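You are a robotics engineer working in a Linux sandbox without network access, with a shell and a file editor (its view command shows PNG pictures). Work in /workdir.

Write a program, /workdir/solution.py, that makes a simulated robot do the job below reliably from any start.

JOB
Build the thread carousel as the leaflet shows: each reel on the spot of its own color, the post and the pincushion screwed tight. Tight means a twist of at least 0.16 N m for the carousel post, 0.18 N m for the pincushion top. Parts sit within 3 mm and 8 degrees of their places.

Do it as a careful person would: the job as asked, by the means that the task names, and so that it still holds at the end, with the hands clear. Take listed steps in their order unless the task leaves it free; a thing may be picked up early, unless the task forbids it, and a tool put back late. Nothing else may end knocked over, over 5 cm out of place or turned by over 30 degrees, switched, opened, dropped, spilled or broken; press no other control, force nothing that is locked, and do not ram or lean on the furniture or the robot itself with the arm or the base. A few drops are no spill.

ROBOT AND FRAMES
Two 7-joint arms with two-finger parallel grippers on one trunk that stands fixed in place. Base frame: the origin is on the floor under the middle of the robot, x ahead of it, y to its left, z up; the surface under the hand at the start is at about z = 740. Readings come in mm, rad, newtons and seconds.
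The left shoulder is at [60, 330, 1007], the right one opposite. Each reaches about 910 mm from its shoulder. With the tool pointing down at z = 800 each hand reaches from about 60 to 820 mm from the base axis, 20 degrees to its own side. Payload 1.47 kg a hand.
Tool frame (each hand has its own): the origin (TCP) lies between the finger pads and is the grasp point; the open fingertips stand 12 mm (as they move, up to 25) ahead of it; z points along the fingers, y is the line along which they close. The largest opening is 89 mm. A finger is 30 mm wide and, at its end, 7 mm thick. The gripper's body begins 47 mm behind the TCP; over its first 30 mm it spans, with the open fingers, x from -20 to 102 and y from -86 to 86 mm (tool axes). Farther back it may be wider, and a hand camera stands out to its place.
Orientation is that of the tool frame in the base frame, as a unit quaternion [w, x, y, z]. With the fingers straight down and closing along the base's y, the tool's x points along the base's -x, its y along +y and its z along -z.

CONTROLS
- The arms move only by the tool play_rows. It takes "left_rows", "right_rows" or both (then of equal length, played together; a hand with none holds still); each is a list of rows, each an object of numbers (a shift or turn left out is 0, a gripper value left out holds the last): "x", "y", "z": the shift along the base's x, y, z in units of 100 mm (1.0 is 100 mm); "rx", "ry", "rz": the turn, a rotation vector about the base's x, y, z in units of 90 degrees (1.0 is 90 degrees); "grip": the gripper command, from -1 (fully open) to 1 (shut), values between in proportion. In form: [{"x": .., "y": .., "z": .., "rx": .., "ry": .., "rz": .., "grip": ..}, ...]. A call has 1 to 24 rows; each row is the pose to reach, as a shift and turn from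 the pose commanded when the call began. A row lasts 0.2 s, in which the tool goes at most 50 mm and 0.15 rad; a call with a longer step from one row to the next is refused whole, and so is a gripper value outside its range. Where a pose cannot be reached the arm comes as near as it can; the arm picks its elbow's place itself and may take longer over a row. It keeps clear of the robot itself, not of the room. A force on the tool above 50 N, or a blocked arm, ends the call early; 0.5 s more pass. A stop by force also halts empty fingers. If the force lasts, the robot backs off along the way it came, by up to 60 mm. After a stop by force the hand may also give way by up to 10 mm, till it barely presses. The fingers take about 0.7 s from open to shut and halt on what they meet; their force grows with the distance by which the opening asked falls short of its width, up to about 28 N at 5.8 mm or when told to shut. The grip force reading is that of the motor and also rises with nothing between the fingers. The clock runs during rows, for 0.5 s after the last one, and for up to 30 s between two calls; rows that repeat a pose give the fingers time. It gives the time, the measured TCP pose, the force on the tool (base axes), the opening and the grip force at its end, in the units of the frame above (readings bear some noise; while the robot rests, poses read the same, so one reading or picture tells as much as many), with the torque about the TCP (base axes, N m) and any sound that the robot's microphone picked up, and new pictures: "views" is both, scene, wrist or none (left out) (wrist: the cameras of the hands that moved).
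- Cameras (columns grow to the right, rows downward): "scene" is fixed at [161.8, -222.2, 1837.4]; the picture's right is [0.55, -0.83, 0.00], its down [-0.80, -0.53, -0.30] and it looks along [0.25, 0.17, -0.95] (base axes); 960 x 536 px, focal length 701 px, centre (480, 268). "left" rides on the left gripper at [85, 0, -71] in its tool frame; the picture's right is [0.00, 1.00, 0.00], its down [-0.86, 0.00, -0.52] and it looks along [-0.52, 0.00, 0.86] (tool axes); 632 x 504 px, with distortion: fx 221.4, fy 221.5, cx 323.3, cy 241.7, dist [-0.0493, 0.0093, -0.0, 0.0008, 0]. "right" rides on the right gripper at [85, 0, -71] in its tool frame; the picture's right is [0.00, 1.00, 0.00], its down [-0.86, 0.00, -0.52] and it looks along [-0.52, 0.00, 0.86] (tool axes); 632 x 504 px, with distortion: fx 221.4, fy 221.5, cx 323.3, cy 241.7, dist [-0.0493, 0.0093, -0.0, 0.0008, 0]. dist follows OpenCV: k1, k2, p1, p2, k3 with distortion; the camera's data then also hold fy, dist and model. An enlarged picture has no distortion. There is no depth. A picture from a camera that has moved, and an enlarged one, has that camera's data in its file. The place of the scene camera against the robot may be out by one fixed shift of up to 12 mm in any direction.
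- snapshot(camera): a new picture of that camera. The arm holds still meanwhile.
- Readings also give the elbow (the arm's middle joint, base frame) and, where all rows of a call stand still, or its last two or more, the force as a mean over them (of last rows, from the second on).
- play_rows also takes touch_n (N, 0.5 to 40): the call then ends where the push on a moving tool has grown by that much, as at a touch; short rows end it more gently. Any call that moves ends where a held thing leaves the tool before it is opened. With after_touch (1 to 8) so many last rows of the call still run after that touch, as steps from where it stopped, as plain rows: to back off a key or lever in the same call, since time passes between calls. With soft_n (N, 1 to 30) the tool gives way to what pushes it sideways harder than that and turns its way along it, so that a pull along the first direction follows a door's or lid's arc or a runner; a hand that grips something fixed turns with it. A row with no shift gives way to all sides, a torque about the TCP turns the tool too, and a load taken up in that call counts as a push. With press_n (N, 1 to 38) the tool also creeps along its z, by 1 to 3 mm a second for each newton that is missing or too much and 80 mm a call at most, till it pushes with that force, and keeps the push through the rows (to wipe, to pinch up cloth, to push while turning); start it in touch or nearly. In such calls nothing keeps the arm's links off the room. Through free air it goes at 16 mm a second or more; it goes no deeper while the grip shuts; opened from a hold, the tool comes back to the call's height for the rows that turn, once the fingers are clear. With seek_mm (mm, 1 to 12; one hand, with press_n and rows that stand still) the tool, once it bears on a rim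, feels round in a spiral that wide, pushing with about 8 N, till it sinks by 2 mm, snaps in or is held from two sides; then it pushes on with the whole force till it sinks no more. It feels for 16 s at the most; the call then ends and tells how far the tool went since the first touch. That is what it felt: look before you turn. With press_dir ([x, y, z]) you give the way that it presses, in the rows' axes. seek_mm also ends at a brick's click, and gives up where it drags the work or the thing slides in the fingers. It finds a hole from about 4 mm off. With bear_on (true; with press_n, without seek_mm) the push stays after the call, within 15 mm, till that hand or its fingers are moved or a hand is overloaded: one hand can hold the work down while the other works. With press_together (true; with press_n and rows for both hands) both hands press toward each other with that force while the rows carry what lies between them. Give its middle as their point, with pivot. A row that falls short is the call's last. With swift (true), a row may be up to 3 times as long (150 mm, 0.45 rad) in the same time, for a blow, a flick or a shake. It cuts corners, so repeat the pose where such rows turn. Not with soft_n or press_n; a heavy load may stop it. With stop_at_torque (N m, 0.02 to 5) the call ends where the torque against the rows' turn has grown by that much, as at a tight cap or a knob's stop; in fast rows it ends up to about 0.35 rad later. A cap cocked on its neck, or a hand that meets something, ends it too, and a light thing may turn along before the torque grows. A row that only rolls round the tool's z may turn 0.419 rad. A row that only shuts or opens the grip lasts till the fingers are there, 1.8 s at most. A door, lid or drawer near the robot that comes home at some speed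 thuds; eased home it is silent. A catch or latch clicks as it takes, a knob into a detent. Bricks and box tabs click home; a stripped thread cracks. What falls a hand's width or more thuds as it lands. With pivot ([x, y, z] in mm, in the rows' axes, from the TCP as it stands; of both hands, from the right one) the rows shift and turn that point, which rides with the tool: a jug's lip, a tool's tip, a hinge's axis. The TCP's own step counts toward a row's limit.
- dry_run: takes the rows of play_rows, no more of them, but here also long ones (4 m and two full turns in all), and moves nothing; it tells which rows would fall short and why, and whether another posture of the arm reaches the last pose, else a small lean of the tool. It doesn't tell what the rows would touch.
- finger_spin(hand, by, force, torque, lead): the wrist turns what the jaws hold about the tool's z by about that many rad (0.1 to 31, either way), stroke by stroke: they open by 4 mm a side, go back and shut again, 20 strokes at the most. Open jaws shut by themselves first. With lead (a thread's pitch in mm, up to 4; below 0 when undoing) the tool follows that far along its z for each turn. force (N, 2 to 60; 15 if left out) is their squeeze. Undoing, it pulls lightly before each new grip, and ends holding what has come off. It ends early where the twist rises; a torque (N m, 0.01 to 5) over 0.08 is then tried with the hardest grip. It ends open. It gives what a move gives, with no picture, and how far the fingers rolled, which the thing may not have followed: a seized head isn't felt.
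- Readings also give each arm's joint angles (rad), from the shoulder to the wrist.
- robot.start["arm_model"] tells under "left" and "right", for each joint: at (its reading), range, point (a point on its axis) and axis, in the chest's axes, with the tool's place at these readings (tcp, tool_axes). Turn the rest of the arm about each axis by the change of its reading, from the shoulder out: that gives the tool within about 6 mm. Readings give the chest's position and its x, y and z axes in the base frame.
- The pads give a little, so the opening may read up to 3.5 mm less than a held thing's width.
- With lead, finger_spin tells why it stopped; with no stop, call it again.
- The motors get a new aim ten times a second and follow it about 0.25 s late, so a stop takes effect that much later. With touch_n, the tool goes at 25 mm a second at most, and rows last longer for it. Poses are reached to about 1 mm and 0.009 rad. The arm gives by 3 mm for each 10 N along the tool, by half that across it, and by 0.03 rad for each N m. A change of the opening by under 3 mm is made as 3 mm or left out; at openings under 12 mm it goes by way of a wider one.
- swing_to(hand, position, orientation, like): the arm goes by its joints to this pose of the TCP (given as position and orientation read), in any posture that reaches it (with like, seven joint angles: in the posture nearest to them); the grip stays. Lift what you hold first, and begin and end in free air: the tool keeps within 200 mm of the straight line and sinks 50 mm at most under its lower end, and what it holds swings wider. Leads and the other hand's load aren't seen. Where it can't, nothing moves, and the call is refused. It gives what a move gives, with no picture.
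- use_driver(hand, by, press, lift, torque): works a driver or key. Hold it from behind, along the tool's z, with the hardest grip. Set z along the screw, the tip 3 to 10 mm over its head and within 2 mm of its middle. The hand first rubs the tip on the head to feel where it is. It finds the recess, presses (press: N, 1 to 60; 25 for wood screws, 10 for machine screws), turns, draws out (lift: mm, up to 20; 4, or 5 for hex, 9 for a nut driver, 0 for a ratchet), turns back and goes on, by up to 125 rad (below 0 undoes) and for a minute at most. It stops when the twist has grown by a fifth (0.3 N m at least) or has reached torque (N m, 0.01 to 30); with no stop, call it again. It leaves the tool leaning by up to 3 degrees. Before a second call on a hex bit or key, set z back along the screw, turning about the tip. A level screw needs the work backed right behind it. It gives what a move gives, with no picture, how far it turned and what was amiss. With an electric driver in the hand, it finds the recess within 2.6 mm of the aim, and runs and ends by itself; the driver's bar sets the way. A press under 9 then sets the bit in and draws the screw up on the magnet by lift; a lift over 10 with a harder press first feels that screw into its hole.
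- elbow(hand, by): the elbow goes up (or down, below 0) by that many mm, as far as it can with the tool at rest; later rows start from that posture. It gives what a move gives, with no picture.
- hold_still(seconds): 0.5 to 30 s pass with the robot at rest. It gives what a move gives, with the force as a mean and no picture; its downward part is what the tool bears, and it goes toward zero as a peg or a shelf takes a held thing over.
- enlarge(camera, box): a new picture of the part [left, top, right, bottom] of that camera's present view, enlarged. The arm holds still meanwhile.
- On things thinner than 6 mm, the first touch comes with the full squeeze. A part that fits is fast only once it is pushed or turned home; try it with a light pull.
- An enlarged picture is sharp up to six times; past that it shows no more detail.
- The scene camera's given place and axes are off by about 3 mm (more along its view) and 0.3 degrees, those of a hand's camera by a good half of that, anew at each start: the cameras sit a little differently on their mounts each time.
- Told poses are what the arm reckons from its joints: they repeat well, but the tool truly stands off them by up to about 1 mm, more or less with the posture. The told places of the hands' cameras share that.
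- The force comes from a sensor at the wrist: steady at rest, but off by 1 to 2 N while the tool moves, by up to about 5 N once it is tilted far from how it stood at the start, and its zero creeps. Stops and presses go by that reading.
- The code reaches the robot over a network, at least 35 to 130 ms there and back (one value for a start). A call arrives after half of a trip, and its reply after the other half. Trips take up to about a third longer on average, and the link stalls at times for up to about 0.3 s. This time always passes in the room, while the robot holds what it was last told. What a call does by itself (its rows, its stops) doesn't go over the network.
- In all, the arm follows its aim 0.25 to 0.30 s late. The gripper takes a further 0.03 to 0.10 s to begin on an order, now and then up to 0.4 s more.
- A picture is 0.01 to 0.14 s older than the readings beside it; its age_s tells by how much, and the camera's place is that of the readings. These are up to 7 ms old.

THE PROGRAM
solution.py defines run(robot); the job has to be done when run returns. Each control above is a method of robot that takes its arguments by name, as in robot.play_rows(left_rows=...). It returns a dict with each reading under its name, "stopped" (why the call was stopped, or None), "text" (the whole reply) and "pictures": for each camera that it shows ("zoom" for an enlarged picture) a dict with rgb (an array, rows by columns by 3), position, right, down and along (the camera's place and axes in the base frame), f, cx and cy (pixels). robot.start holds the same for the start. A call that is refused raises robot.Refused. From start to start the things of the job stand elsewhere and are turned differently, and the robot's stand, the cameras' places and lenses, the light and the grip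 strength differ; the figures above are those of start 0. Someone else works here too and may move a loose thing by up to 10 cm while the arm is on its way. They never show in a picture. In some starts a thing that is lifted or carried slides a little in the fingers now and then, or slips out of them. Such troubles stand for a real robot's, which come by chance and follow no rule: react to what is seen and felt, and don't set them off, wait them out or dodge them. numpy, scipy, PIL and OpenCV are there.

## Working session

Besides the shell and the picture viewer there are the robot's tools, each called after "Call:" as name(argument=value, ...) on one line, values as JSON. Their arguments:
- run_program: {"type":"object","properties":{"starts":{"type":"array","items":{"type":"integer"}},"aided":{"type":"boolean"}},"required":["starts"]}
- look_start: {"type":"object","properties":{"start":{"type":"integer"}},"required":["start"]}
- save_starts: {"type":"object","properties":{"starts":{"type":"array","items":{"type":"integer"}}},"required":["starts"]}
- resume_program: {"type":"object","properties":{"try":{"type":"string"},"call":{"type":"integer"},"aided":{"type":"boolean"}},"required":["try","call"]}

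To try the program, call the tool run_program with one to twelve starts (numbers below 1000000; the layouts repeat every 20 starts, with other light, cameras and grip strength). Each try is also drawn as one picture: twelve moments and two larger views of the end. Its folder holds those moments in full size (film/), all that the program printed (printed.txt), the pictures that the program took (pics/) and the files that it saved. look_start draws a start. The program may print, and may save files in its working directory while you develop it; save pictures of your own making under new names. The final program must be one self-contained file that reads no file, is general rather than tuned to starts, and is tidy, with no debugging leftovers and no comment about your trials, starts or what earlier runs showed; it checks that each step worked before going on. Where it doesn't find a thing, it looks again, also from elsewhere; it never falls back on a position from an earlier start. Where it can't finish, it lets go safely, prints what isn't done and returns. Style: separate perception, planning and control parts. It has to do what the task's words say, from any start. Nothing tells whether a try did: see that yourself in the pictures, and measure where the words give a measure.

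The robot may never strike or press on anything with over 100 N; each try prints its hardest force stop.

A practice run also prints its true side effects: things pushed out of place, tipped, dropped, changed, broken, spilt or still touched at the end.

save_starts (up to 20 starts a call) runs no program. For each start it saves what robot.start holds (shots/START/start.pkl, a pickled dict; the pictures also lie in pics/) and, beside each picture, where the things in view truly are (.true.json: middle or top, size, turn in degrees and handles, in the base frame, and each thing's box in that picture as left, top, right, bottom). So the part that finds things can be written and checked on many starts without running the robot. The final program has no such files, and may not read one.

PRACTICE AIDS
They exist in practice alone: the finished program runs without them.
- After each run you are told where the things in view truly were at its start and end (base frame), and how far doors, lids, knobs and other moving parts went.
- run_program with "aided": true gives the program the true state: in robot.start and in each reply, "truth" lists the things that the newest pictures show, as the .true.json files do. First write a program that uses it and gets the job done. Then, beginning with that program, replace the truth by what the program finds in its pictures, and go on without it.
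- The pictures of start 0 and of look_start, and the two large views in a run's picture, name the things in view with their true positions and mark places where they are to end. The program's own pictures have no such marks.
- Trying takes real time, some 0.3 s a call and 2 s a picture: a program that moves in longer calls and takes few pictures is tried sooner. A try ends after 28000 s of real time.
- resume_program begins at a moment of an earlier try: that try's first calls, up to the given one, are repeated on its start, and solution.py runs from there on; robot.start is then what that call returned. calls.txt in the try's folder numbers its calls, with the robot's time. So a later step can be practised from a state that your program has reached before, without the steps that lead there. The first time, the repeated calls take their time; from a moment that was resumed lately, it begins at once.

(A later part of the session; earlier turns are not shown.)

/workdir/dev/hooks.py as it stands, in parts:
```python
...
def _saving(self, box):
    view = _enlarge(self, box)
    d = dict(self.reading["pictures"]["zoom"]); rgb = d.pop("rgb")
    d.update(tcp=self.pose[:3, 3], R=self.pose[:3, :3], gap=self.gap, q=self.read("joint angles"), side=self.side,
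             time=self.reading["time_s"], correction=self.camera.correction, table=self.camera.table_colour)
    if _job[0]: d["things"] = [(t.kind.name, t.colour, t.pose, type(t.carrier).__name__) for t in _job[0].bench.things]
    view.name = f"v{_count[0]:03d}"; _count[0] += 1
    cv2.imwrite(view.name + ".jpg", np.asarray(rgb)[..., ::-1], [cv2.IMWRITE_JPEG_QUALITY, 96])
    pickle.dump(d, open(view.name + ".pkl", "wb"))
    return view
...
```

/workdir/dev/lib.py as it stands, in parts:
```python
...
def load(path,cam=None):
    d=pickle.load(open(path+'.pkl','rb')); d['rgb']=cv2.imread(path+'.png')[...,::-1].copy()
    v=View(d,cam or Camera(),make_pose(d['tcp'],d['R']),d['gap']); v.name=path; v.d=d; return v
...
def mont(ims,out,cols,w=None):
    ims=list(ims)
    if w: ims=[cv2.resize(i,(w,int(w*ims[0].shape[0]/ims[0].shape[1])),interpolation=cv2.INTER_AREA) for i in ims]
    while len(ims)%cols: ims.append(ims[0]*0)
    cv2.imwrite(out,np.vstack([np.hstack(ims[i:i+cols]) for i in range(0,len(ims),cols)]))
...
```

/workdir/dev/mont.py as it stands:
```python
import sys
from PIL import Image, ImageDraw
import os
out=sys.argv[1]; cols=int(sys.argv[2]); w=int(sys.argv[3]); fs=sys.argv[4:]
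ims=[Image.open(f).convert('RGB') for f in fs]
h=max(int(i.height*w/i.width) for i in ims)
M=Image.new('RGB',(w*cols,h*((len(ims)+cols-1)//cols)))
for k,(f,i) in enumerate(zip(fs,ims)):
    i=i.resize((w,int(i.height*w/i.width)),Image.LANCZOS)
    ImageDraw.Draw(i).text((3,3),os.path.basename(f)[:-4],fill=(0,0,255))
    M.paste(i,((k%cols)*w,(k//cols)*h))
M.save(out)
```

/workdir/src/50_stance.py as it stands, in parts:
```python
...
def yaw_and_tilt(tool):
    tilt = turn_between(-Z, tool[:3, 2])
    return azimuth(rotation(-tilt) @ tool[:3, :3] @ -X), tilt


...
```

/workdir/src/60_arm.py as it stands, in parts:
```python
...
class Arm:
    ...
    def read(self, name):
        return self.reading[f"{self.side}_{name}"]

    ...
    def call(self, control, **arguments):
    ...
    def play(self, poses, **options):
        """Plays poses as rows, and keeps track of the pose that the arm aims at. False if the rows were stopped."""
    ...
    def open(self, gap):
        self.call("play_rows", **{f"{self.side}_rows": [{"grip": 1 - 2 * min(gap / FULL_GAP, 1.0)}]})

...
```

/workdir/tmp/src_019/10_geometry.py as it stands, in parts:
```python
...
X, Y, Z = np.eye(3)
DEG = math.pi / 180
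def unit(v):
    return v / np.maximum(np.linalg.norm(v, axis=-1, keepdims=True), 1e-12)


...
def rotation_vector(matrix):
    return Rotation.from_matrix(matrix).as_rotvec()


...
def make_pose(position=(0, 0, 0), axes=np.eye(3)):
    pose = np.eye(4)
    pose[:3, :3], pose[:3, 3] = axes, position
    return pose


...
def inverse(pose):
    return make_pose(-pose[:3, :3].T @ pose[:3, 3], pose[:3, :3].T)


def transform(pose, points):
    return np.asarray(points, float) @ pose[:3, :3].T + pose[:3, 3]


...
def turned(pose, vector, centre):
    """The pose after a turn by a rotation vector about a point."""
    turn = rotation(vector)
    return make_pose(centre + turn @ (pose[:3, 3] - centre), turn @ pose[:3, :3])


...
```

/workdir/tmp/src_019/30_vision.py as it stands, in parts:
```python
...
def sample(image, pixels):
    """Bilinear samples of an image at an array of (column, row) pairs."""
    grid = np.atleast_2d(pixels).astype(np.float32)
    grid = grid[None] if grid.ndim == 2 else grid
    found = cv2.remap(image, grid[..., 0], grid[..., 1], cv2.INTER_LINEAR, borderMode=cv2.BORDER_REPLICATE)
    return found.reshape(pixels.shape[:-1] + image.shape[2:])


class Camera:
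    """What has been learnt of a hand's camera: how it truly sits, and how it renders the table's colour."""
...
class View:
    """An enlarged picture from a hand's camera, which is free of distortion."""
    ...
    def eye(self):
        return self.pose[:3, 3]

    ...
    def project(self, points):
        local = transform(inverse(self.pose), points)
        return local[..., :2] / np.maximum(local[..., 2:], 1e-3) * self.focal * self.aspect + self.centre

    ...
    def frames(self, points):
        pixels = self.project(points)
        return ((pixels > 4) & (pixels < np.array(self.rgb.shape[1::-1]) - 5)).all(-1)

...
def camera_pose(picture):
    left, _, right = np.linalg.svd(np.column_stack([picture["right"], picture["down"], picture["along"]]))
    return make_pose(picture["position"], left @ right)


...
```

View /workdir/tmp/m.png

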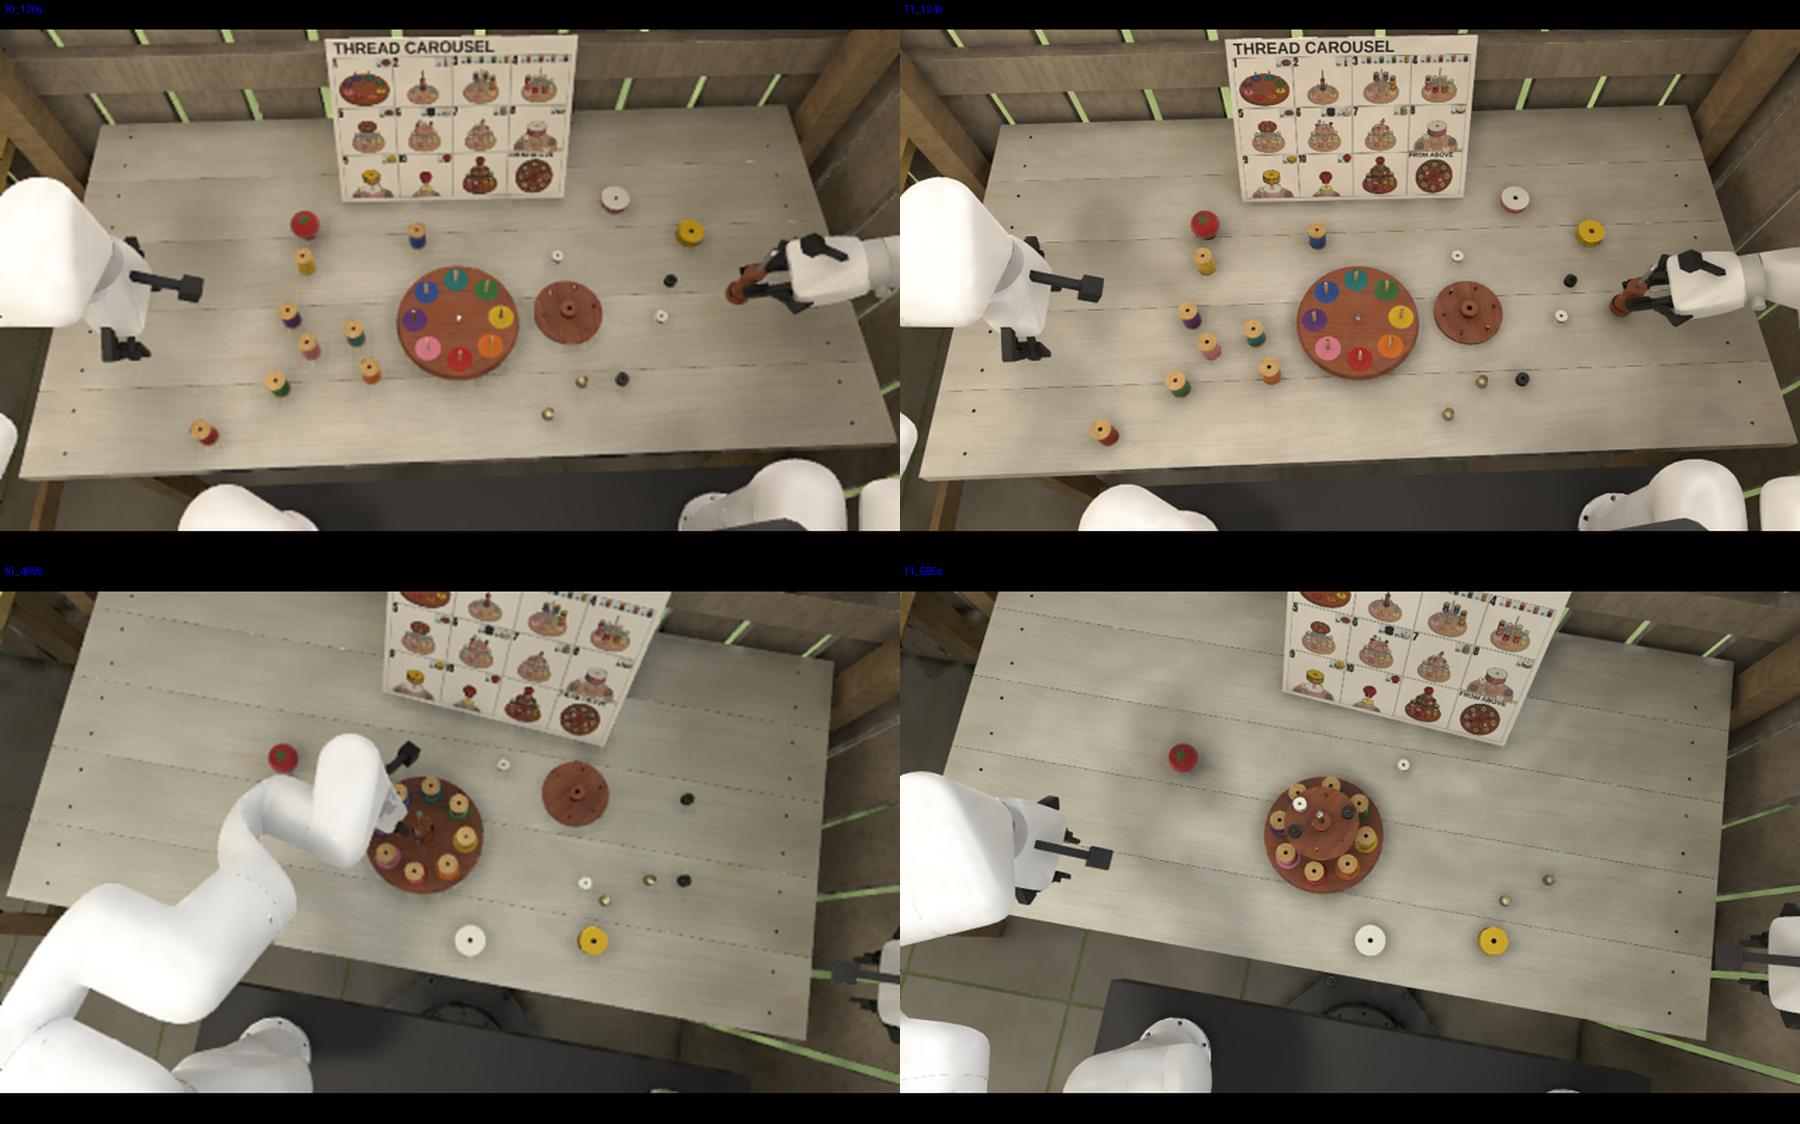

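```bash
cd /workdir && cat > dev/t_elbow.py <<'E'
exec(open('/workdir/dev/lib.py').read())
st=pickle.load(open('shots/0/start.pkl','rb'))
def fk(side,q):
    m=st['arm_model'][side]; T=make_pose(st['chest position']); pts=[]
    for p,a,at,qq in zip(m['point'],m['axis'],m['at'],q):
        pts.append(transform(T,p)); T=T@turned(np.eye(4),np.array(a)*(qq-at),np.array(p,float))
    return np.array(pts),transform(T,m['tcp'])
def swivel(P):
    s,e,w=P[1],P[3],P[5]; ax=unit(w-s); up=unit(Z-(Z@ax)*ax); out=np.cross(ax,up); d=e-s
    return math.atan2(d@out,d@up)/DEG
if __name__=='__main__':
  print(fk('right',st['right_joint angles'])[0],st['right_elbow'])
  for r in sys.argv[1:]:
    rows={'left':[],'right':[]}
    for f in sorted(glob.glob(f'runs/{r}/v*.pkl')):
        d=pickle.load(open(f,'rb')); P,t=fk(d['side'],d['q']); rows[d['side']].append((d['time'],swivel(P),P[3,1],P[5,1],t[1]))
    for s,v in rows.items():
        v=np.array(v); print(r,s,'max|y| elbow,wrist',np.abs(v[:,2:4]).max(0).round(),'swivel',v[::max(1,len(v)//22),1].round().astype(int),v[-1].round())
E
python dev/t_elbow.py 020_start{2,9,8,1,6,7,11}
```

```text
[[  60.   -330.1  1006.9 ]
 [  60.   -330.1  1006.9 ]
 [  12.91 -459.43 1265.55]
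 [  62.01 -447.8  1280.34]
 [ 387.42 -317.91 1256.96]
 [ 387.42 -317.91 1256.96]
 [ 455.28 -283.86 1159.94]] [61.9, -447.9, 1280.0]
020_start2 left max|y| elbow,wrist [468. 475.] swivel [  0   4  -2 -13  -7  31 -12  -5  10 -28 -32  -2   4  -2   1  -4   0 -11   7  10   2   1] [470.  -1. 319. 245. 224.]
020_start2 right max|y| elbow,wrist [393. 468.] swivel [  0  -4  -3   2  13  28  41 -44   1  21   3  16   7   3  -1  -5 -20 -20 -20 -23 -18 -18  -6 -17 -17  -6 -22 -22] [ 577.  -23. -110.  139.  188.]
020_start9 left max|y| elbow,wrist [323. 452.] swivel [  0   0   4   4   3   3  -3  -3 -13 -13   1 -10 -10   0   9] [ 90.   9. 315. 144.  93.]
020_start9 right max|y| elbow,wrist [579. 645.] swivel [  0   0  -3  -3  -3  -3   2   2  13  13  13   5  21   7   0 -19 -24  47  48] [ 120.   48. -579. -630. -435.]
020_start8 left max|y| elbow,wrist [557. 503.] swivel [  0   0   3   3   3   3  -2  -2 -13 -13  -8 -14 -13  -2   0 -37 -37 -34 -34 -36 -50 -50 -49 -63 -63 -47 -47 -37 -37 -29 -29 -36 -36 -62 -61] [363. -61. 490. 195. 121.]
020_start8 right max|y| elbow,wrist [623. 727.] swivel [ 0  0 -4 -4 -3 -3  2  2 13 13 -2 -5 16  5 -5 52 48 74  0  0  1  1 22 20  9  9  5  5  6  3  3 -1 -1 -1 -1  1  1  7  7] [ 334.    7. -260.  -14.   41.]
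020_start1 left max|y| elbow,wrist [559. 487.] swivel [  0   3  -2 -13 -11 -39 -21   5  19 -32  14 -15   2 -20 -23  13 -11  -7  -4   4   1  -6 -17  -7  -4] [821.  -4. 293.  71.  22.]
020_start1 right max|y| elbow,wrist [496. 634.] swivel [  0  -3  13  18  17  18  -4 -23   6  -2   1   4  -1  -2 -13  -4   0 -10  -2   0   0   2 -10   0] [ 725.    0. -290.  -93.   -5.]
020_start6 left max|y| elbow,wrist [408. 458.] swivel [  0   4   3  -2 -13   1 -10   9  15  16  29  32  34  29  30  14  25  25  12 -15   0   7   3  -7   8   2   7   1   1   1   2   1] [772.   1. 303. 115.  73.]
020_start6 right max|y| elbow,wrist [610. 504.] swivel [  0  -3   2  13  21  18   7  -3  10  -1   1  -3   3  -2   0   4   0   0   0   2  -3   2   0  -2   3  -1 -14  -1] [ 672.   -1. -248.   -5.   50.]
020_start7 left max|y| elbow,wrist [482. 455.] swivel [  0   3  -3 -13 -10 -29 -28   0 -12 -11  -2  -6   1  -3   0   5  -3 -12   0  -4   1  -1  -7  -1  -1  -1] [816.  -1. 290. 113.  74.]
020_start7 right max|y| elbow,wrist [513. 598.] swivel [  0  -3  14  25 -29  -5  58  40  63  81  77  16   2  -2  10   5   4  15  10  12  11   6   9] [ 717.    9. -260.   11.   53.]
020_start11 left max|y| elbow,wrist [431. 454.] swivel [  0   3  -2 -13 -16 -52 -41   5 -19 -23 -13 -26 -15 -28 -14   3 -11  -5 -14 -12 -12   1   2  -8   0  -5   2] [849.   2. 232.  17. -30.]
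020_start11 right max|y| elbow,wrist [626. 727.] swivel [ 0 -3  2 13 17 28  0  4 -3  1  6  2 -2  1 -3  4  0  0  5  0  1  4  0  7  0  7  0  0] [ 751.    3. -250.  -12.   40.]
```

```bash
cd /workdir && cat > dev/t_tmp.py <<'E'
exec(open('/workdir/dev/lib.py').read())
ims=[]
for i in range(20):
    st=pickle.load(open(f'shots/{i}/start.pkl','rb')); p=st['pictures']['scene']; v=View(p,Camera(),np.eye(4),80)
    xs=np.arange(1150,-100,-5.); ys=np.arange(1000,-1000,-5.)
    G=np.stack(np.meshgrid(xs,ys,[740.],indexing='ij'),-1)[:,:,0]
    im=sample(v.rgb,v.project(G))[...,::-1].copy(); im[~v.frames(G)]=0
    for y in (-700,-600,600,700): cv2.line(im,(int((1000-y)/5),0),(int((1000-y)/5),250),(0,0,255) if abs(y)==600 else (255,0,0),1)
    cv2.putText(im,str(i),(5,20),0,.7,(0,255,255),2); ims.append(im)
mont(ims,'tmp/m.png',4)
E
python dev/t_tmp.py
```

```text
(no output)
```

View /workdir/tmp/m.png

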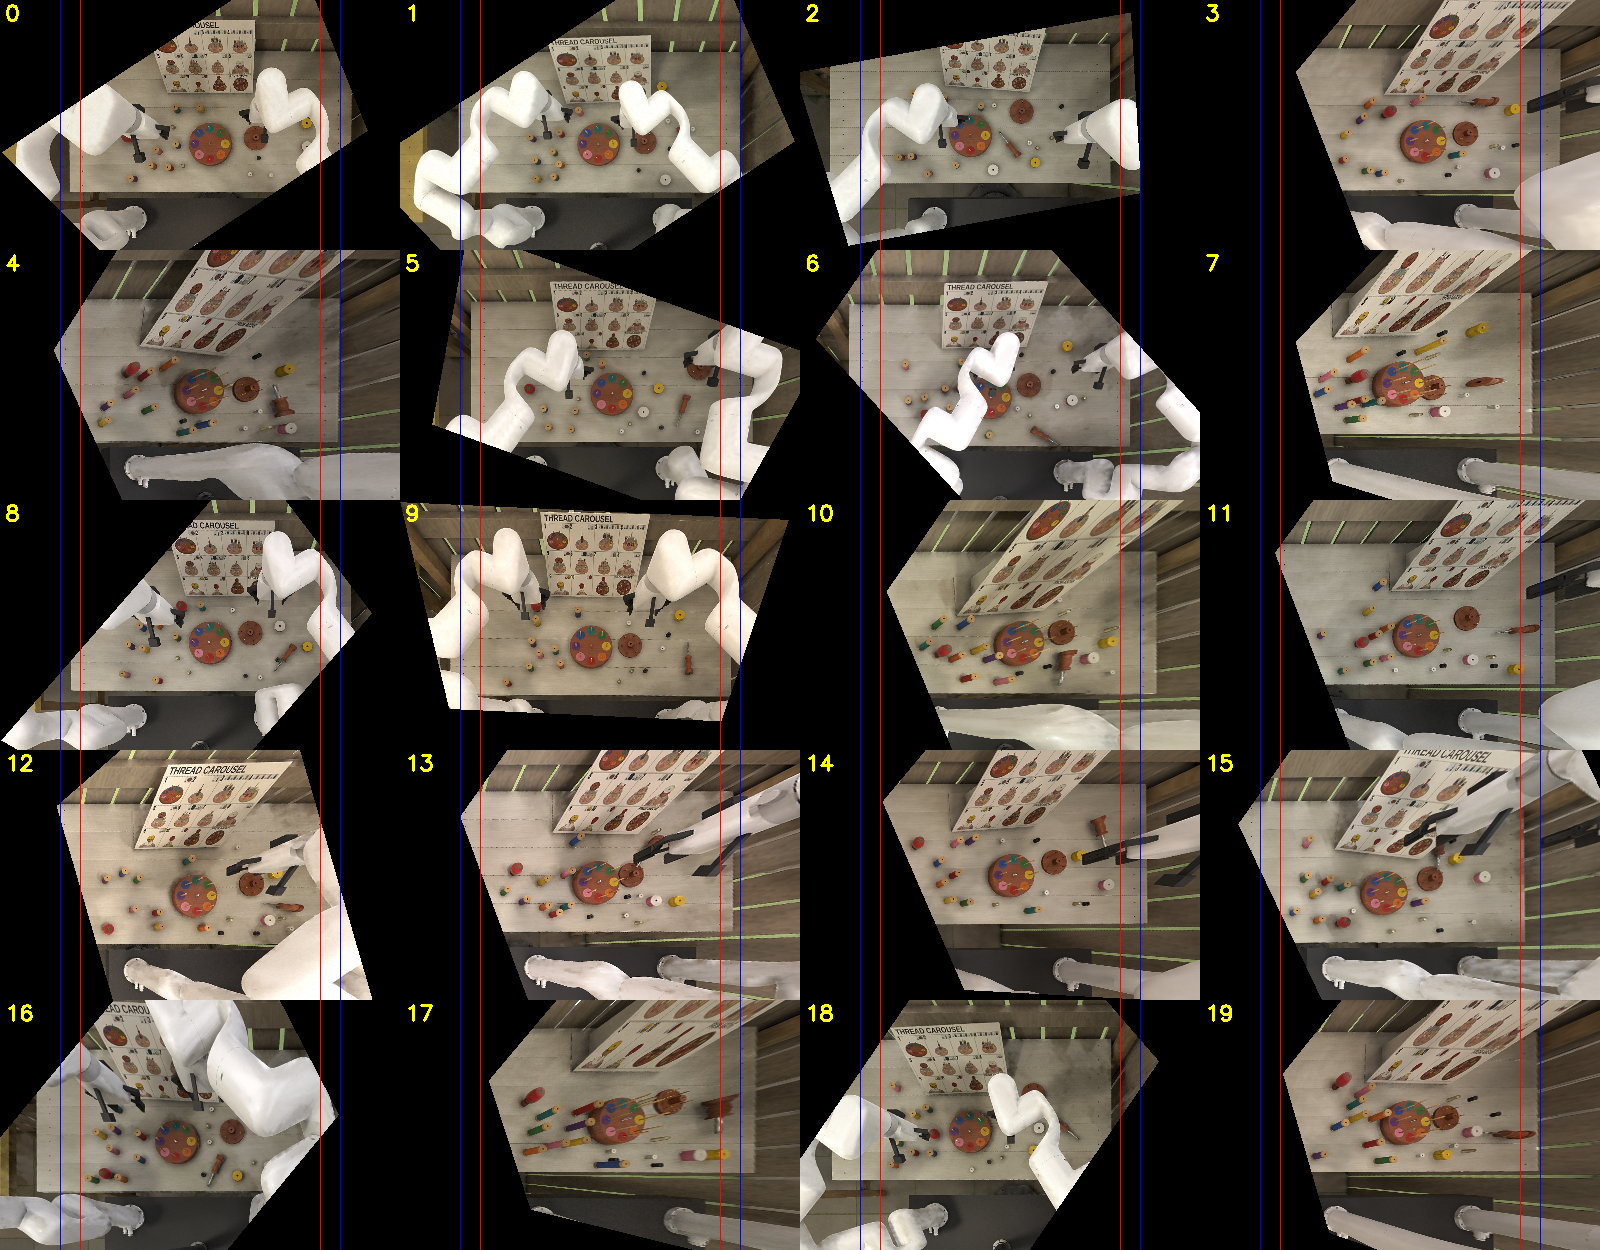

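```bash
cd /workdir && cat > dev/t_tmp.py <<'E'
exec(open('/workdir/dev/t_elbow.py').read().split("if __name__")[0])
ms=[]
for f in sorted(glob.glob('runs/020_start8/v*.pkl'))[20:]:
    d=pickle.load(open(f,'rb'))
    if d['side']=='left':
        P,t=fk('left',d['q']); T=make_pose(d['tcp'],d['R']); ms.append(inverse(T)@camera_pose(d))
        if len(ms)%2: print(f[-8:-4],d['time'],np.array(d['q']),round(swivel(P)),d['tcp'].round(),round(yaw_and_tilt(T)[0]/DEG))
print(np.std([m[:3,3] for m in ms],0),np.std([rotation_vector(m[:3,:3]@ms[0][:3,:3].T) for m in ms],0)*1000)
print(d['right'],d['position'])
E
python dev/t_tmp.py; grep -A12 "STEP 3" runs/020_start8/printed.txt | cut -c1-170 | head -14; for s in 6 7; do grep -E "STEP 1[4-8]|settle|  in |lower|SEEK" runs/020_start$s/printed.txt | awk '/STEP 14/{p=1} p' | grep -v "settle base" | cut -c1-140; done
```

```text
v025 84.7 [ 0.33  0.22  0.6   1.96 -0.14  1.   -1.81] -8 [382. -67. 918.] 20
v027 89.7 [ 0.5   0.75  0.33  1.16 -0.    1.49 -0.43] -13 [488. -93. 905.] 111
v029 95.8 [ 0.69 -0.02  0.17  2.29 -0.37  0.69  2.11] 0 [404. -10. 918.] -123
v040 241.6 [ 2.03 -0.69 -1.9   2.27 -0.93  0.87 -1.33] -37 [501. 282. 786.] 60
v042 246.9 [ 2.78 -0.64 -1.97  1.92 -0.67  1.06 -0.63] -34 [478.  13. 867.] 81
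v049 292.2 [ 2.31 -0.85 -1.67  2.21 -1.    1.1  -1.31] -50 [453. 111. 830.] 36
v051 300.3 [ 2.25 -0.84 -1.61  2.23 -0.97  1.12 -1.33] -49 [449. 119. 845.] 36
v053 312.8 [ 1.21 -0.95 -1.13  2.11 -0.83  1.57 -1.25] -63 [ 440.  480. 1000.] 90
v055 315.1 [ 1.59 -0.72 -1.18  2.09 -0.66  1.41 -0.93] -47 [ 480.  290. 1000.] 90
v057 317.2 [ 1.87 -0.56 -1.28  2.02 -0.55  1.33 -0.79] -37 [ 480.  180. 1000.] 90
v059 319.1 [ 2.37 -0.44 -1.6   1.85 -0.46  1.29 -0.68] -29 [ 480.   70. 1000.] 90
v061 320.9 [ 2.94 -0.6  -1.9   1.55 -0.57  1.4  -0.48] -36 [ 480.  -40. 1000.] 90
v073 363.3 [ 2.3  -1.07 -1.7   2.25 -1.24  1.18 -1.21] -61 [450. 121. 786.] 36
[0.34 0.33 0.18] [1.04 1.2  0.64]
[-0.59  0.81 -0.  ] [380.9  71.6 857.3]
STEP 3 green reel t=283.5
 pick green reel left 36 0 54
  settle green reel v049 [451.33 110.16 739.24] [-1.47 -1.26 -0.76] 0.0 0.93 0.89
  grip 31.6 [0.0, 0.0, 0.2] [2.384, -0.894, -1.798, 2.229, -1.096, 1.025, -1.257]
  held v050 [ 0.05 -0.14  0.23] 0.93 0.55
TROUBLE green reel: the left hand can't get the green reel to its place
  held v051 [-0.06 -0.15  0.34] 0.91 0.47
  down [ 0.58 -0.01 -1.43] stopped in row 5 (left hand): the force on the tool changed 
stock [] v052
[]
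STEP 3 green reel t=333.6
 pick green reel left 36 0 54
  settle green reel v072 [450.1  120.26 739.2 ] [-0.84 -0.78 -0.8 ] 0.0 0.93 0.90
  grip 31.6 [-0.2, 0.3, 0.4] [2.297, -1.075, -1.696, 2.246, -1.236, 1.175, -1.211]
STEP 14 thimble t=569.4
  settle thimble v112 [ 339.56 -146.81  739.92] [ 1.04 -2.26 -0.08] -0.0 0.77 0.96
  settle upper tier v115 [425.15  50.25 848.97] [-0.15  0.11  0.01] 0.0 0.82 0.53
  in [0.04 0.28 0.05] [0.2, -0.1, -0.1] 18.7 False
  settle thimble v117 [469.96  49.79 855.95] [-0.19 -0.12 -0.01] 0.0 0.79 0.55
STEP 15 thimble t=590.9
  settle thimble v118 [ 426.04 -415.73  739.83] [ 1.23 -2.06 -0.17] 0.0 0.89 0.96
  settle upper tier v121 [424.91  50.28 848.96] [-0.02 -0.14  0.  ] 0.1 0.83 0.82
  in [-0.3   0.04  0.3 ] [0.0, -0.4, 0.2] 18.7 False
  settle thimble v123 [379.37  51.08 855.96] [-0.54  0.45  0.  ] -0.0 0.89 0.41
STEP 16 ribbon roll t=613.7
  settle upper tier v126 [424.98  50.39 848.91] [ 0.14  0.12 -0.01] -0.0 0.78 0.56
  settle ribbon roll v127 [ 413.55 -351.47  740.65] [ 1.54 -2.25  0.65] 0.0 0.88 0.91
  settle post v130 [424.97  50.39 763.87] [ 0.08  0.05 -0.  ] -0.0 0.83 0.90
   lower 870.6 [425.25  51.15 911.29] [-0.1, -0.9, 1.1]
   lower 870.6 [425.25  51.15 911.29] [-0.1, -0.5, 1.1]
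   SEEK [425.27  50.2  871.29] [0.5, 0.1, 0.4] 646.5 stopped in row 2 (right hand): it sank and bears again, or is held from two sides; the 
  in [ 0.3  -0.18  0.42] [0.1, -0.4, 2.4] 47.9 False
  settle ribbon roll v132 [425.41  49.69 870.88] [ 0.43 -0.7   0.01] -0.0 0.78 0.75
STEP 17 tape measure t=649.5
  settle tape measure v133 [ 680.01 -327.42  739.9 ] [ 0.68 -2.26 -0.1 ] 0.0 0.82 0.96
  settle post v136 [424.9   50.29 763.89] [-0.02  0.09 -0.  ] 0.0 0.86 0.83
  in [-0.25 -0.61 -0.09] [0.3, -0.3, 0.2] 46.4 False
  settle tape measure v138 [425.15  50.14 890.86] [ 0.25 -0.16 -0.02] -0.0 0.82 0.97
STEP 18 pincushion t=672.4
  settle pincushion v139 [334.71 369.42 739.81] [ 0.42 -1.59 -0.19] -0.0 0.82 0.65
  settle post v142 [424.4   50.42 763.95] [ 0.04 -0.12  0.  ] 0.0 1.00 0.86
  in [0.09 0.21 3.49] [-0.5, 0.5, 0.4] 52.9 True
  settle pincushion v144 [424.2   50.84 910.95] [-0.2   0.41 -0.  ] -0.0 0.60 0.63
  settle upper tier v147 [424.58  50.93 848.92] [ 0.09 -0.15 -0.01] -5.7 0.63 0.55
STEP 14 thimble t=618.0
  settle thimble v130 [330.81 -42.48 740.01] [0.53 0.4  0.01] -0.0 0.82 0.98
  settle upper tier v133 [474.36  50.18 848.88] [-0.14 -0.04 -0.  ] -0.2 0.76 0.85
  in [-0.3   0.33 -0.81] [0.0, 0.2, 0.7] 18.7 False
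  settle thimble v135 [518.73  50.17 855.88] [-0.63  0.11  0.  ] 0.0 0.81 0.44
STEP 15 thimble t=641.5
  settle thimble v136 [ 613.58 -125.84  739.88] [ 1.12  0.56 -0.12] 0.0 0.78 0.95
  settle upper tier v139 [474.51  50.25 848.9 ] [ 0.31 -0.04 -0.01] 0.2 0.77 0.82
  in [-0.36 -0.38  0.32] [0.2, 0.1, 0.1] 18.7 False
  settle thimble v141 [429.4   49.71 855.92] [-0.1  -0.57 -0.  ] 0.0 0.80 0.61
STEP 16 ribbon roll t=664.0
  settle upper tier v144 [474.51  50.36 848.93] [-0.08 -0.03 -0.01] 0.1 0.77 0.86
  settle ribbon roll v145 [ 345.18 -156.1   740.59] [0.31 0.76 0.59] -0.0 0.84 0.93
  settle post v148 [474.78  50.05 763.88] [-0.11 -0.18  0.  ] 0.0 0.91 1.00
  in [0.19 0.1  0.01] [-0.2, 0.1, 0.9] 47.2 False
  settle ribbon roll v150 [474.84  50.11 870.89] [0.07 0.05 0.01] 0.0 0.71 0.82
STEP 17 tape measure t=693.0
  settle tape measure v151 [ 737.65 -339.91  739.66] [-0.71  0.68 -0.34] 0.0 0.76 0.64
  settle post v154 [474.78  49.9  763.85] [ 0.07  0.01 -0.  ] -0.0 0.79 0.93
  in [ 0.24 -0.17 -0.01] [0.0, 0.0, 0.1] 47.5 False
  settle tape measure v156 [474.98  50.31 890.82] [ 0.2   0.4  -0.03] 0.0 0.66 0.80
STEP 18 pincushion t=716.9
  settle pincushion v157 [500.05 265.55 739.88] [-0.23  0.35 -0.12] 0.0 0.77 0.58
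  settle post v160 [474.47  49.41 763.91] [ 0.26 -0.13  0.  ] 0.0 0.97 0.96
  in [ 0.1  -0.02  3.01] [0.0, 0.1, 0.8] 52.9 True
  settle pincushion v162 [474.22  49.66 910.91] [-0.26  0.25 -0.  ] -0.0 0.76 0.68
  settle upper tier v165 [473.69  49.72 848.84] [-0.13  0.34 -0.01] -2.3 0.63 0.64
```

```bash
cd /workdir && python dev/mont.py tmp/m.png 4 480 runs/020_start6/v{126,132,135,138,141,144,146,147}.jpg runs/020_start7/v{144,150,153,156,159,162,164,165}.jpg
```

```text
(no output)
```

View /workdir/tmp/m.png

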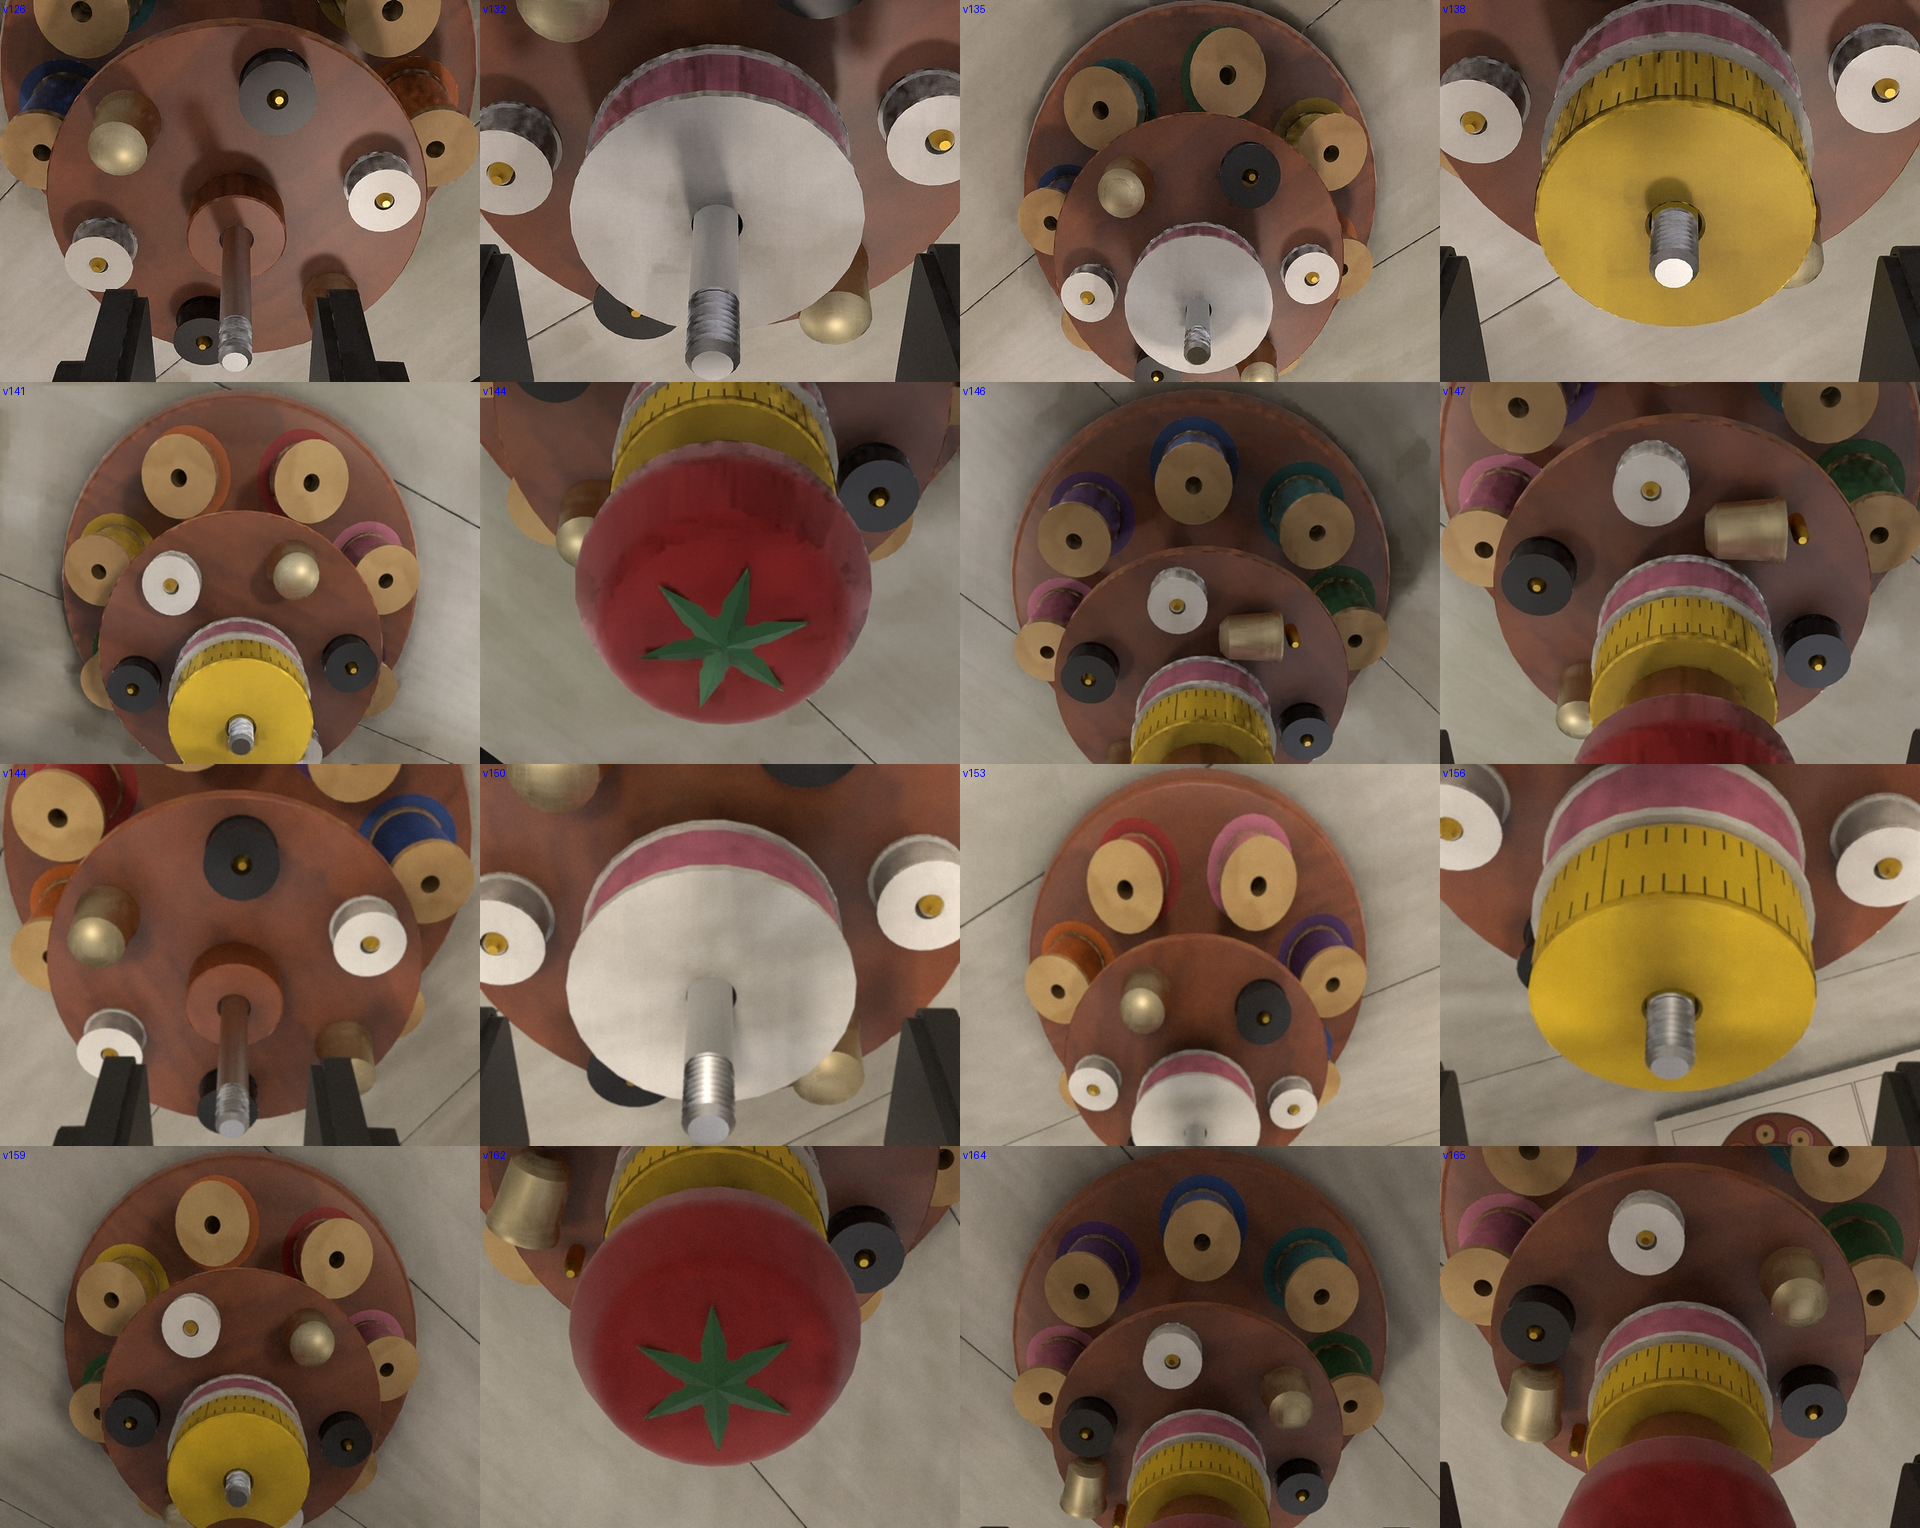

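```bash
cd /workdir && for s in 6 7 1 11; do grep -A22 "STEP 18" runs/020_start$s/printed.txt | grep -E "stroke|twists| in |above" | cut -c1-140; done; tail -42 runs/020_start7/calls.txt | tr '\n' ';' | sed 's/ s play_rows//g'; ls runs/020_start7/film
```

```text
  above [ 0.27  0.43 15.29]
  in [0.09 0.21 3.49] [-0.5, 0.5, 0.4] 52.9 True
  stroke [424.8, 50.0, 957.7] 52.9 [0.8, -0.7, 0.0] [0.09, 0.08, -0.03]
  stroke [424.4, 50.1, 956.9] 53.3 [1.5, -1.3, 0.2] [0.33, 0.19, -0.02]
  stroke [424.3, 50.3, 956.3] 53.3 [1.3, -0.5, 2.6] [0.1, 0.05, 0.03]
  stroke [423.8, 50.0, 954.6] 52.9 [0.7, -0.2, -0.1] [0.09, 0.08, -0.03]
   ! stop 761.5 stopped in row 5 (left hand): the torque grew by the amount asked; the commanded pose is now the measured one
  stroke stop [424.6, 50.3, 955.0] [0.08, 0.08, -0.18] 1.731
  twists [0.   0.26 0.25 0.28 0.26 0.28 0.27] idle 0.0
  above [ 0.21  0.25 14.61]
  in [ 0.1  -0.02  3.01] [0.0, 0.1, 0.8] 52.9 True
  stroke [475.0, 49.9, 957.6] 53.3 [0.6, 0.5, 2.8] [0.0, -0.01, 0.02]
  stroke [474.7, 49.9, 956.2] 52.9 [-0.6, 0.7, 2.6] [-0.04, -0.08, -0.04]
  stroke [475.1, 49.7, 955.0] 52.9 [2.2, 1.4, 0.1] [-0.04, -0.11, 0.02]
  stroke [475.0, 49.8, 954.5] 53.3 [1.5, 2.0, -0.2] [-0.02, -0.12, 0.01]
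   ! stop 807.4 stopped in row 5 (left hand): the torque grew by the amount asked; the commanded pose is now the measured one
  stroke stop [474.4, 49.3, 955.3] [-0.1, -0.12, -0.08] 1.749
  twists [0.   0.06 0.2  0.27 0.28] idle 0.0
  above [-0.53  0.29 14.4 ]
  in [-0.33  0.09  3.5 ] [0.1, -0.2, 0.1] 52.3 True
  stroke [424.9, 0.8, 957.5] 52.6 [0.1, -0.5, -0.1] [0.07, 0.03, 0.01]
  stroke [425.7, 0.5, 956.6] 53.0 [-0.1, -0.4, -0.1] [0.06, -0.01, 0.01]
  stroke [425.1, 0.7, 955.9] 52.6 [-0.4, 0.2, -0.2] [0.03, 0.01, 0.01]
  stroke [425.2, 0.4, 955.2] 52.6 [0.3, 0.0, 0.0] [0.05, 0.02, 0.0]
   ! stop 815.6 stopped in row 6 (left hand): the torque grew by the amount asked; the commanded pose is now the measured one
  stroke stop [425.4, 0.5, 954.5] [0.01, 0.0, -0.17] 1.688
  twists [0.   0.3  0.29] idle 0.0
  above [ 0.28  0.85 15.13]
  in [ 0.   -0.03  3.13] [0.5, 0.2, -0.3] 53.1 True
  stroke [475.9, -50.0, 957.7] 52.1 [0.3, 0.7, 2.3] [-0.26, 0.09, 0.02]
  stroke [475.7, -49.9, 956.4] 52.7 [3.1, 1.3, -0.4] [-0.06, 0.13, 0.03]
  stroke [475.8, -50.1, 955.3] 53.1 [2.9, 1.8, -0.6] [-0.33, 0.07, 0.02]
  stroke [475.9, -50.2, 954.6] 53.1 [3.3, 1.1, -0.9] [-0.06, 0.14, 0.02]
   ! stop 842.7 stopped in row 8 (left hand): the torque grew by the amount asked; the commanded pose is now the measured one
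  stroke stop [474.7, -50.5, 955.1] [-0.06, 0.16, -0.24] 1.349
  twists [0.   0.26 0.29] idle 0.0
594 736.8;595 738.0;596 739.7;597 741.2;598 742.2;599 745.2;600 746.8;601 751.5;602 755.8;603 756.8;604 760.0;605 761.8;606 766.0;607 770.3;608 771.3;609 774.5;610 776.5;611 780.7;612 785.0;613 786.0;614 789.2;615 791.0;616 795.2;617 799.5;618 800.5;619 803.7;620 805.5;621 807.4;622 808.4;623 809.4;624 810.5;625 811.5;626 812.7;627 814.0;628 814.1 s enlarge;629 814.3 s dry_run;630 815.5;631 815.6 s enlarge;632 815.7 s enlarge;633 816.0 s enlarge;634 817.6;635 822.1;00_0s.png
01_24s.png
02_88s.png
03_115s.png
04_149s.png
05_209s.png
06_261s.png
07_361s.png
08_449s.png
09_560s.png
10_775s.png
11_822s.png
```

```bash
cd /workdir && ls runs/020_start7 | grep -v "^v\|^state" ; cat > solution.py <<'E'
def run(robot):
    for cam in ("left", "scene"):
        print(cam, [(t["centre"], t["tilt"], t["yaw"]) for t in robot.snapshot(camera=cam)["truth"] if t["name"] in ("brass thimble", "upper tier")])
    print(" " * 3000)
E
```

```text
calls.txt
film
film.png
pics
printed.txt
solution.py
```

Call:
resume_program(try="020_start7", call=621, aided=true)

```text
start 7: the program ran to its end; ended at 808 s after 2 calls; force stops 0; side effects: car cushion is still touched; picture: runs/021_start7/film.png
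truly, at the start (base frame, mm): quilting thread reel middle [392.0, 265.0, 763.0], turned 9.0 degrees; quilting thread reel middle [606.0, 262.0, 763.0], turned -134.0 degrees; quilting thread reel middle [644.0, -77.0, 763.0], turned -18.0 degrees; quilting thread reel middle [307.0, 276.0, 763.0], turned -56.0 degrees; quilting thread reel middle [385.0, 193.0, 763.0], turned -103.0 degrees; quilting thread reel middle [435.0, 425.0, 763.0], turned 75.0 degrees; quilting thread reel middle [369.0, 325.0, 763.0], turned -35.0 degrees; quilting thread reel middle [508.0, 401.0, 763.0], turned 164.0 degrees; upper tier middle [465.0, -137.0, 751.0], turned 2.0 degrees; brass thimble middle [614.0, -126.0, 751.0], turned 159.0 degrees; wound bobbin middle [369.0, -432.0, 746.0], turned -6.0 degrees; wound bobbin middle [729.0, -184.0, 746.0], turned 151.0 degrees; brass thimble middle [331.0, -43.0, 751.0], turned -137.0 degrees; wound bobbin middle [426.0, -286.0, 746.0], turned 179.0 degrees; wound bobbin middle [633.0, 16.0, 746.0], turned -88.0 degrees; ribbon roll middle [346.0, -157.0, 750.0], turned 0.0 degrees
truly, at the end (base frame, mm): quilting thread reel middle [400.0, 50.0, 787.0], turned 93.0 degrees; quilting thread reel middle [422.0, -3.0, 787.0], turned 179.0 degrees; quilting thread reel middle [474.0, -24.0, 787.0], turned -102.0 degrees; quilting thread reel middle [527.0, -2.0, 787.0], turned -119.0 degrees; quilting thread reel middle [549.0, 50.0, 787.0], turned -7.0 degrees; quilting thread reel middle [527.0, 102.0, 787.0], turned 75.0 degrees; quilting thread reel middle [475.0, 124.0, 787.0], turned -12.0 degrees; quilting thread reel middle [422.0, 102.0, 787.0], turned 67.0 degrees; upper tier middle [474.0, 50.0, 860.0], turned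 -30.0 degrees; brass thimble middle [429.0, 49.0, 867.0], turned -178.0 degrees; wound bobbin middle [452.0, 11.0, 862.0], turned 55.0 degrees; wound bobbin middle [496.0, 11.0, 862.0], turned 163.0 degrees; brass thimble middle [518.0, 50.0, 867.0], turned -100.0 degrees; wound bobbin middle [497.0, 88.0, 862.0], turned 179.0 degrees; wound bobbin middle [452.0, 89.0, 862.0], turned -64.0 degrees; ribbon roll middle [475.0, 50.0, 881.0], turned 36.0 degrees
```

```bash
cd /workdir && cat > dev/p9.py <<'E'
np.set_printoptions(precision=2, suppress=True, linewidth=200)
def run(robot):
    arm = Arm(robot, "left") if "arm_model" in robot.start and "left" in robot.start.get("pictures", {}) else None
    if arm is None:
        robot.start["pictures"] = robot.snapshot(camera="left")["pictures"]; arm = Arm(robot, "left")
    def show(tag):
        T = robot.snapshot(camera="scene")["truth"] + robot.snapshot(camera="left")["truth"]
        seen = sorted({(t["name"][:2], *map(int, t["centre"]), t["tilt"], int(t["yaw"])) for t in T if t["name"] in ("brass thimble", "upper tier", "wound bobbin", "ribbon roll")})
        print(tag, arm.read("ft_force"), arm.read("torque"), " ".join("%s%d,%d,%d/%d/%d" % s for s in seen))
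    show("start"); start = arm.aim; axis = np.array([474.5, 49.5, 0])
    for k in range(1, 6):
        arm.play([turned(start, -0.05 * k * Z, axis)] * 2); show(k)
    arm.open(71); show("open")
    arm.call("hold_still", seconds=3); show("wait")
    print(" " * 3000)
E
cat src/*.py dev/p9.py > solution.py
```

```text
(no output)
```

Call:
resume_program(try="020_start7", call=621, aided=true)

```text
start 7: the program ran to its end; ended at 819 s after 24 calls; force stops 0; side effects: none; picture: runs/022_start7/film.png
truly, at the start (base frame, mm): quilting thread reel middle [392.0, 265.0, 763.0], turned 9.0 degrees; quilting thread reel middle [606.0, 262.0, 763.0], turned -134.0 degrees; quilting thread reel middle [644.0, -77.0, 763.0], turned -18.0 degrees; quilting thread reel middle [307.0, 276.0, 763.0], turned -56.0 degrees; quilting thread reel middle [385.0, 193.0, 763.0], turned -103.0 degrees; quilting thread reel middle [435.0, 425.0, 763.0], turned 75.0 degrees; quilting thread reel middle [369.0, 325.0, 763.0], turned -35.0 degrees; quilting thread reel middle [508.0, 401.0, 763.0], turned 164.0 degrees; upper tier middle [465.0, -137.0, 751.0], turned 2.0 degrees; brass thimble middle [614.0, -126.0, 751.0], turned 159.0 degrees; wound bobbin middle [369.0, -432.0, 746.0], turned -6.0 degrees; wound bobbin middle [729.0, -184.0, 746.0], turned 151.0 degrees; brass thimble middle [331.0, -43.0, 751.0], turned -137.0 degrees; wound bobbin middle [426.0, -286.0, 746.0], turned 179.0 degrees; wound bobbin middle [633.0, 16.0, 746.0], turned -88.0 degrees; ribbon roll middle [346.0, -157.0, 750.0], turned 0.0 degrees
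truly, at the end (base frame, mm): quilting thread reel middle [400.0, 50.0, 787.0], turned 93.0 degrees; quilting thread reel middle [422.0, -3.0, 787.0], turned 179.0 degrees; quilting thread reel middle [474.0, -24.0, 787.0], turned -102.0 degrees; quilting thread reel middle [526.0, -2.0, 787.0], turned -119.0 degrees; quilting thread reel middle [549.0, 50.0, 787.0], turned -7.0 degrees; quilting thread reel middle [527.0, 102.0, 787.0], turned 75.0 degrees; quilting thread reel middle [475.0, 124.0, 787.0], turned -13.0 degrees; quilting thread reel middle [423.0, 102.0, 787.0], turned 67.0 degrees; upper tier middle [474.0, 50.0, 860.0], turned -34.0 degrees; brass thimble middle [445.0, 69.0, 865.0], turned 86.0 degrees; wound bobbin middle [449.0, 12.0, 862.0], turned 33.0 degrees; wound bobbin middle [494.0, 10.0, 862.0], turned 150.0 degrees; brass thimble middle [521.0, 44.0, 867.0], turned -105.0 degrees; wound bobbin middle [499.0, 88.0, 862.0], turned 158.0 degrees; wound bobbin middle [455.0, 91.0, 862.0], turned -113.0 degrees; ribbon roll middle [475.0, 49.0, 881.0], turned 32.0 degrees
```

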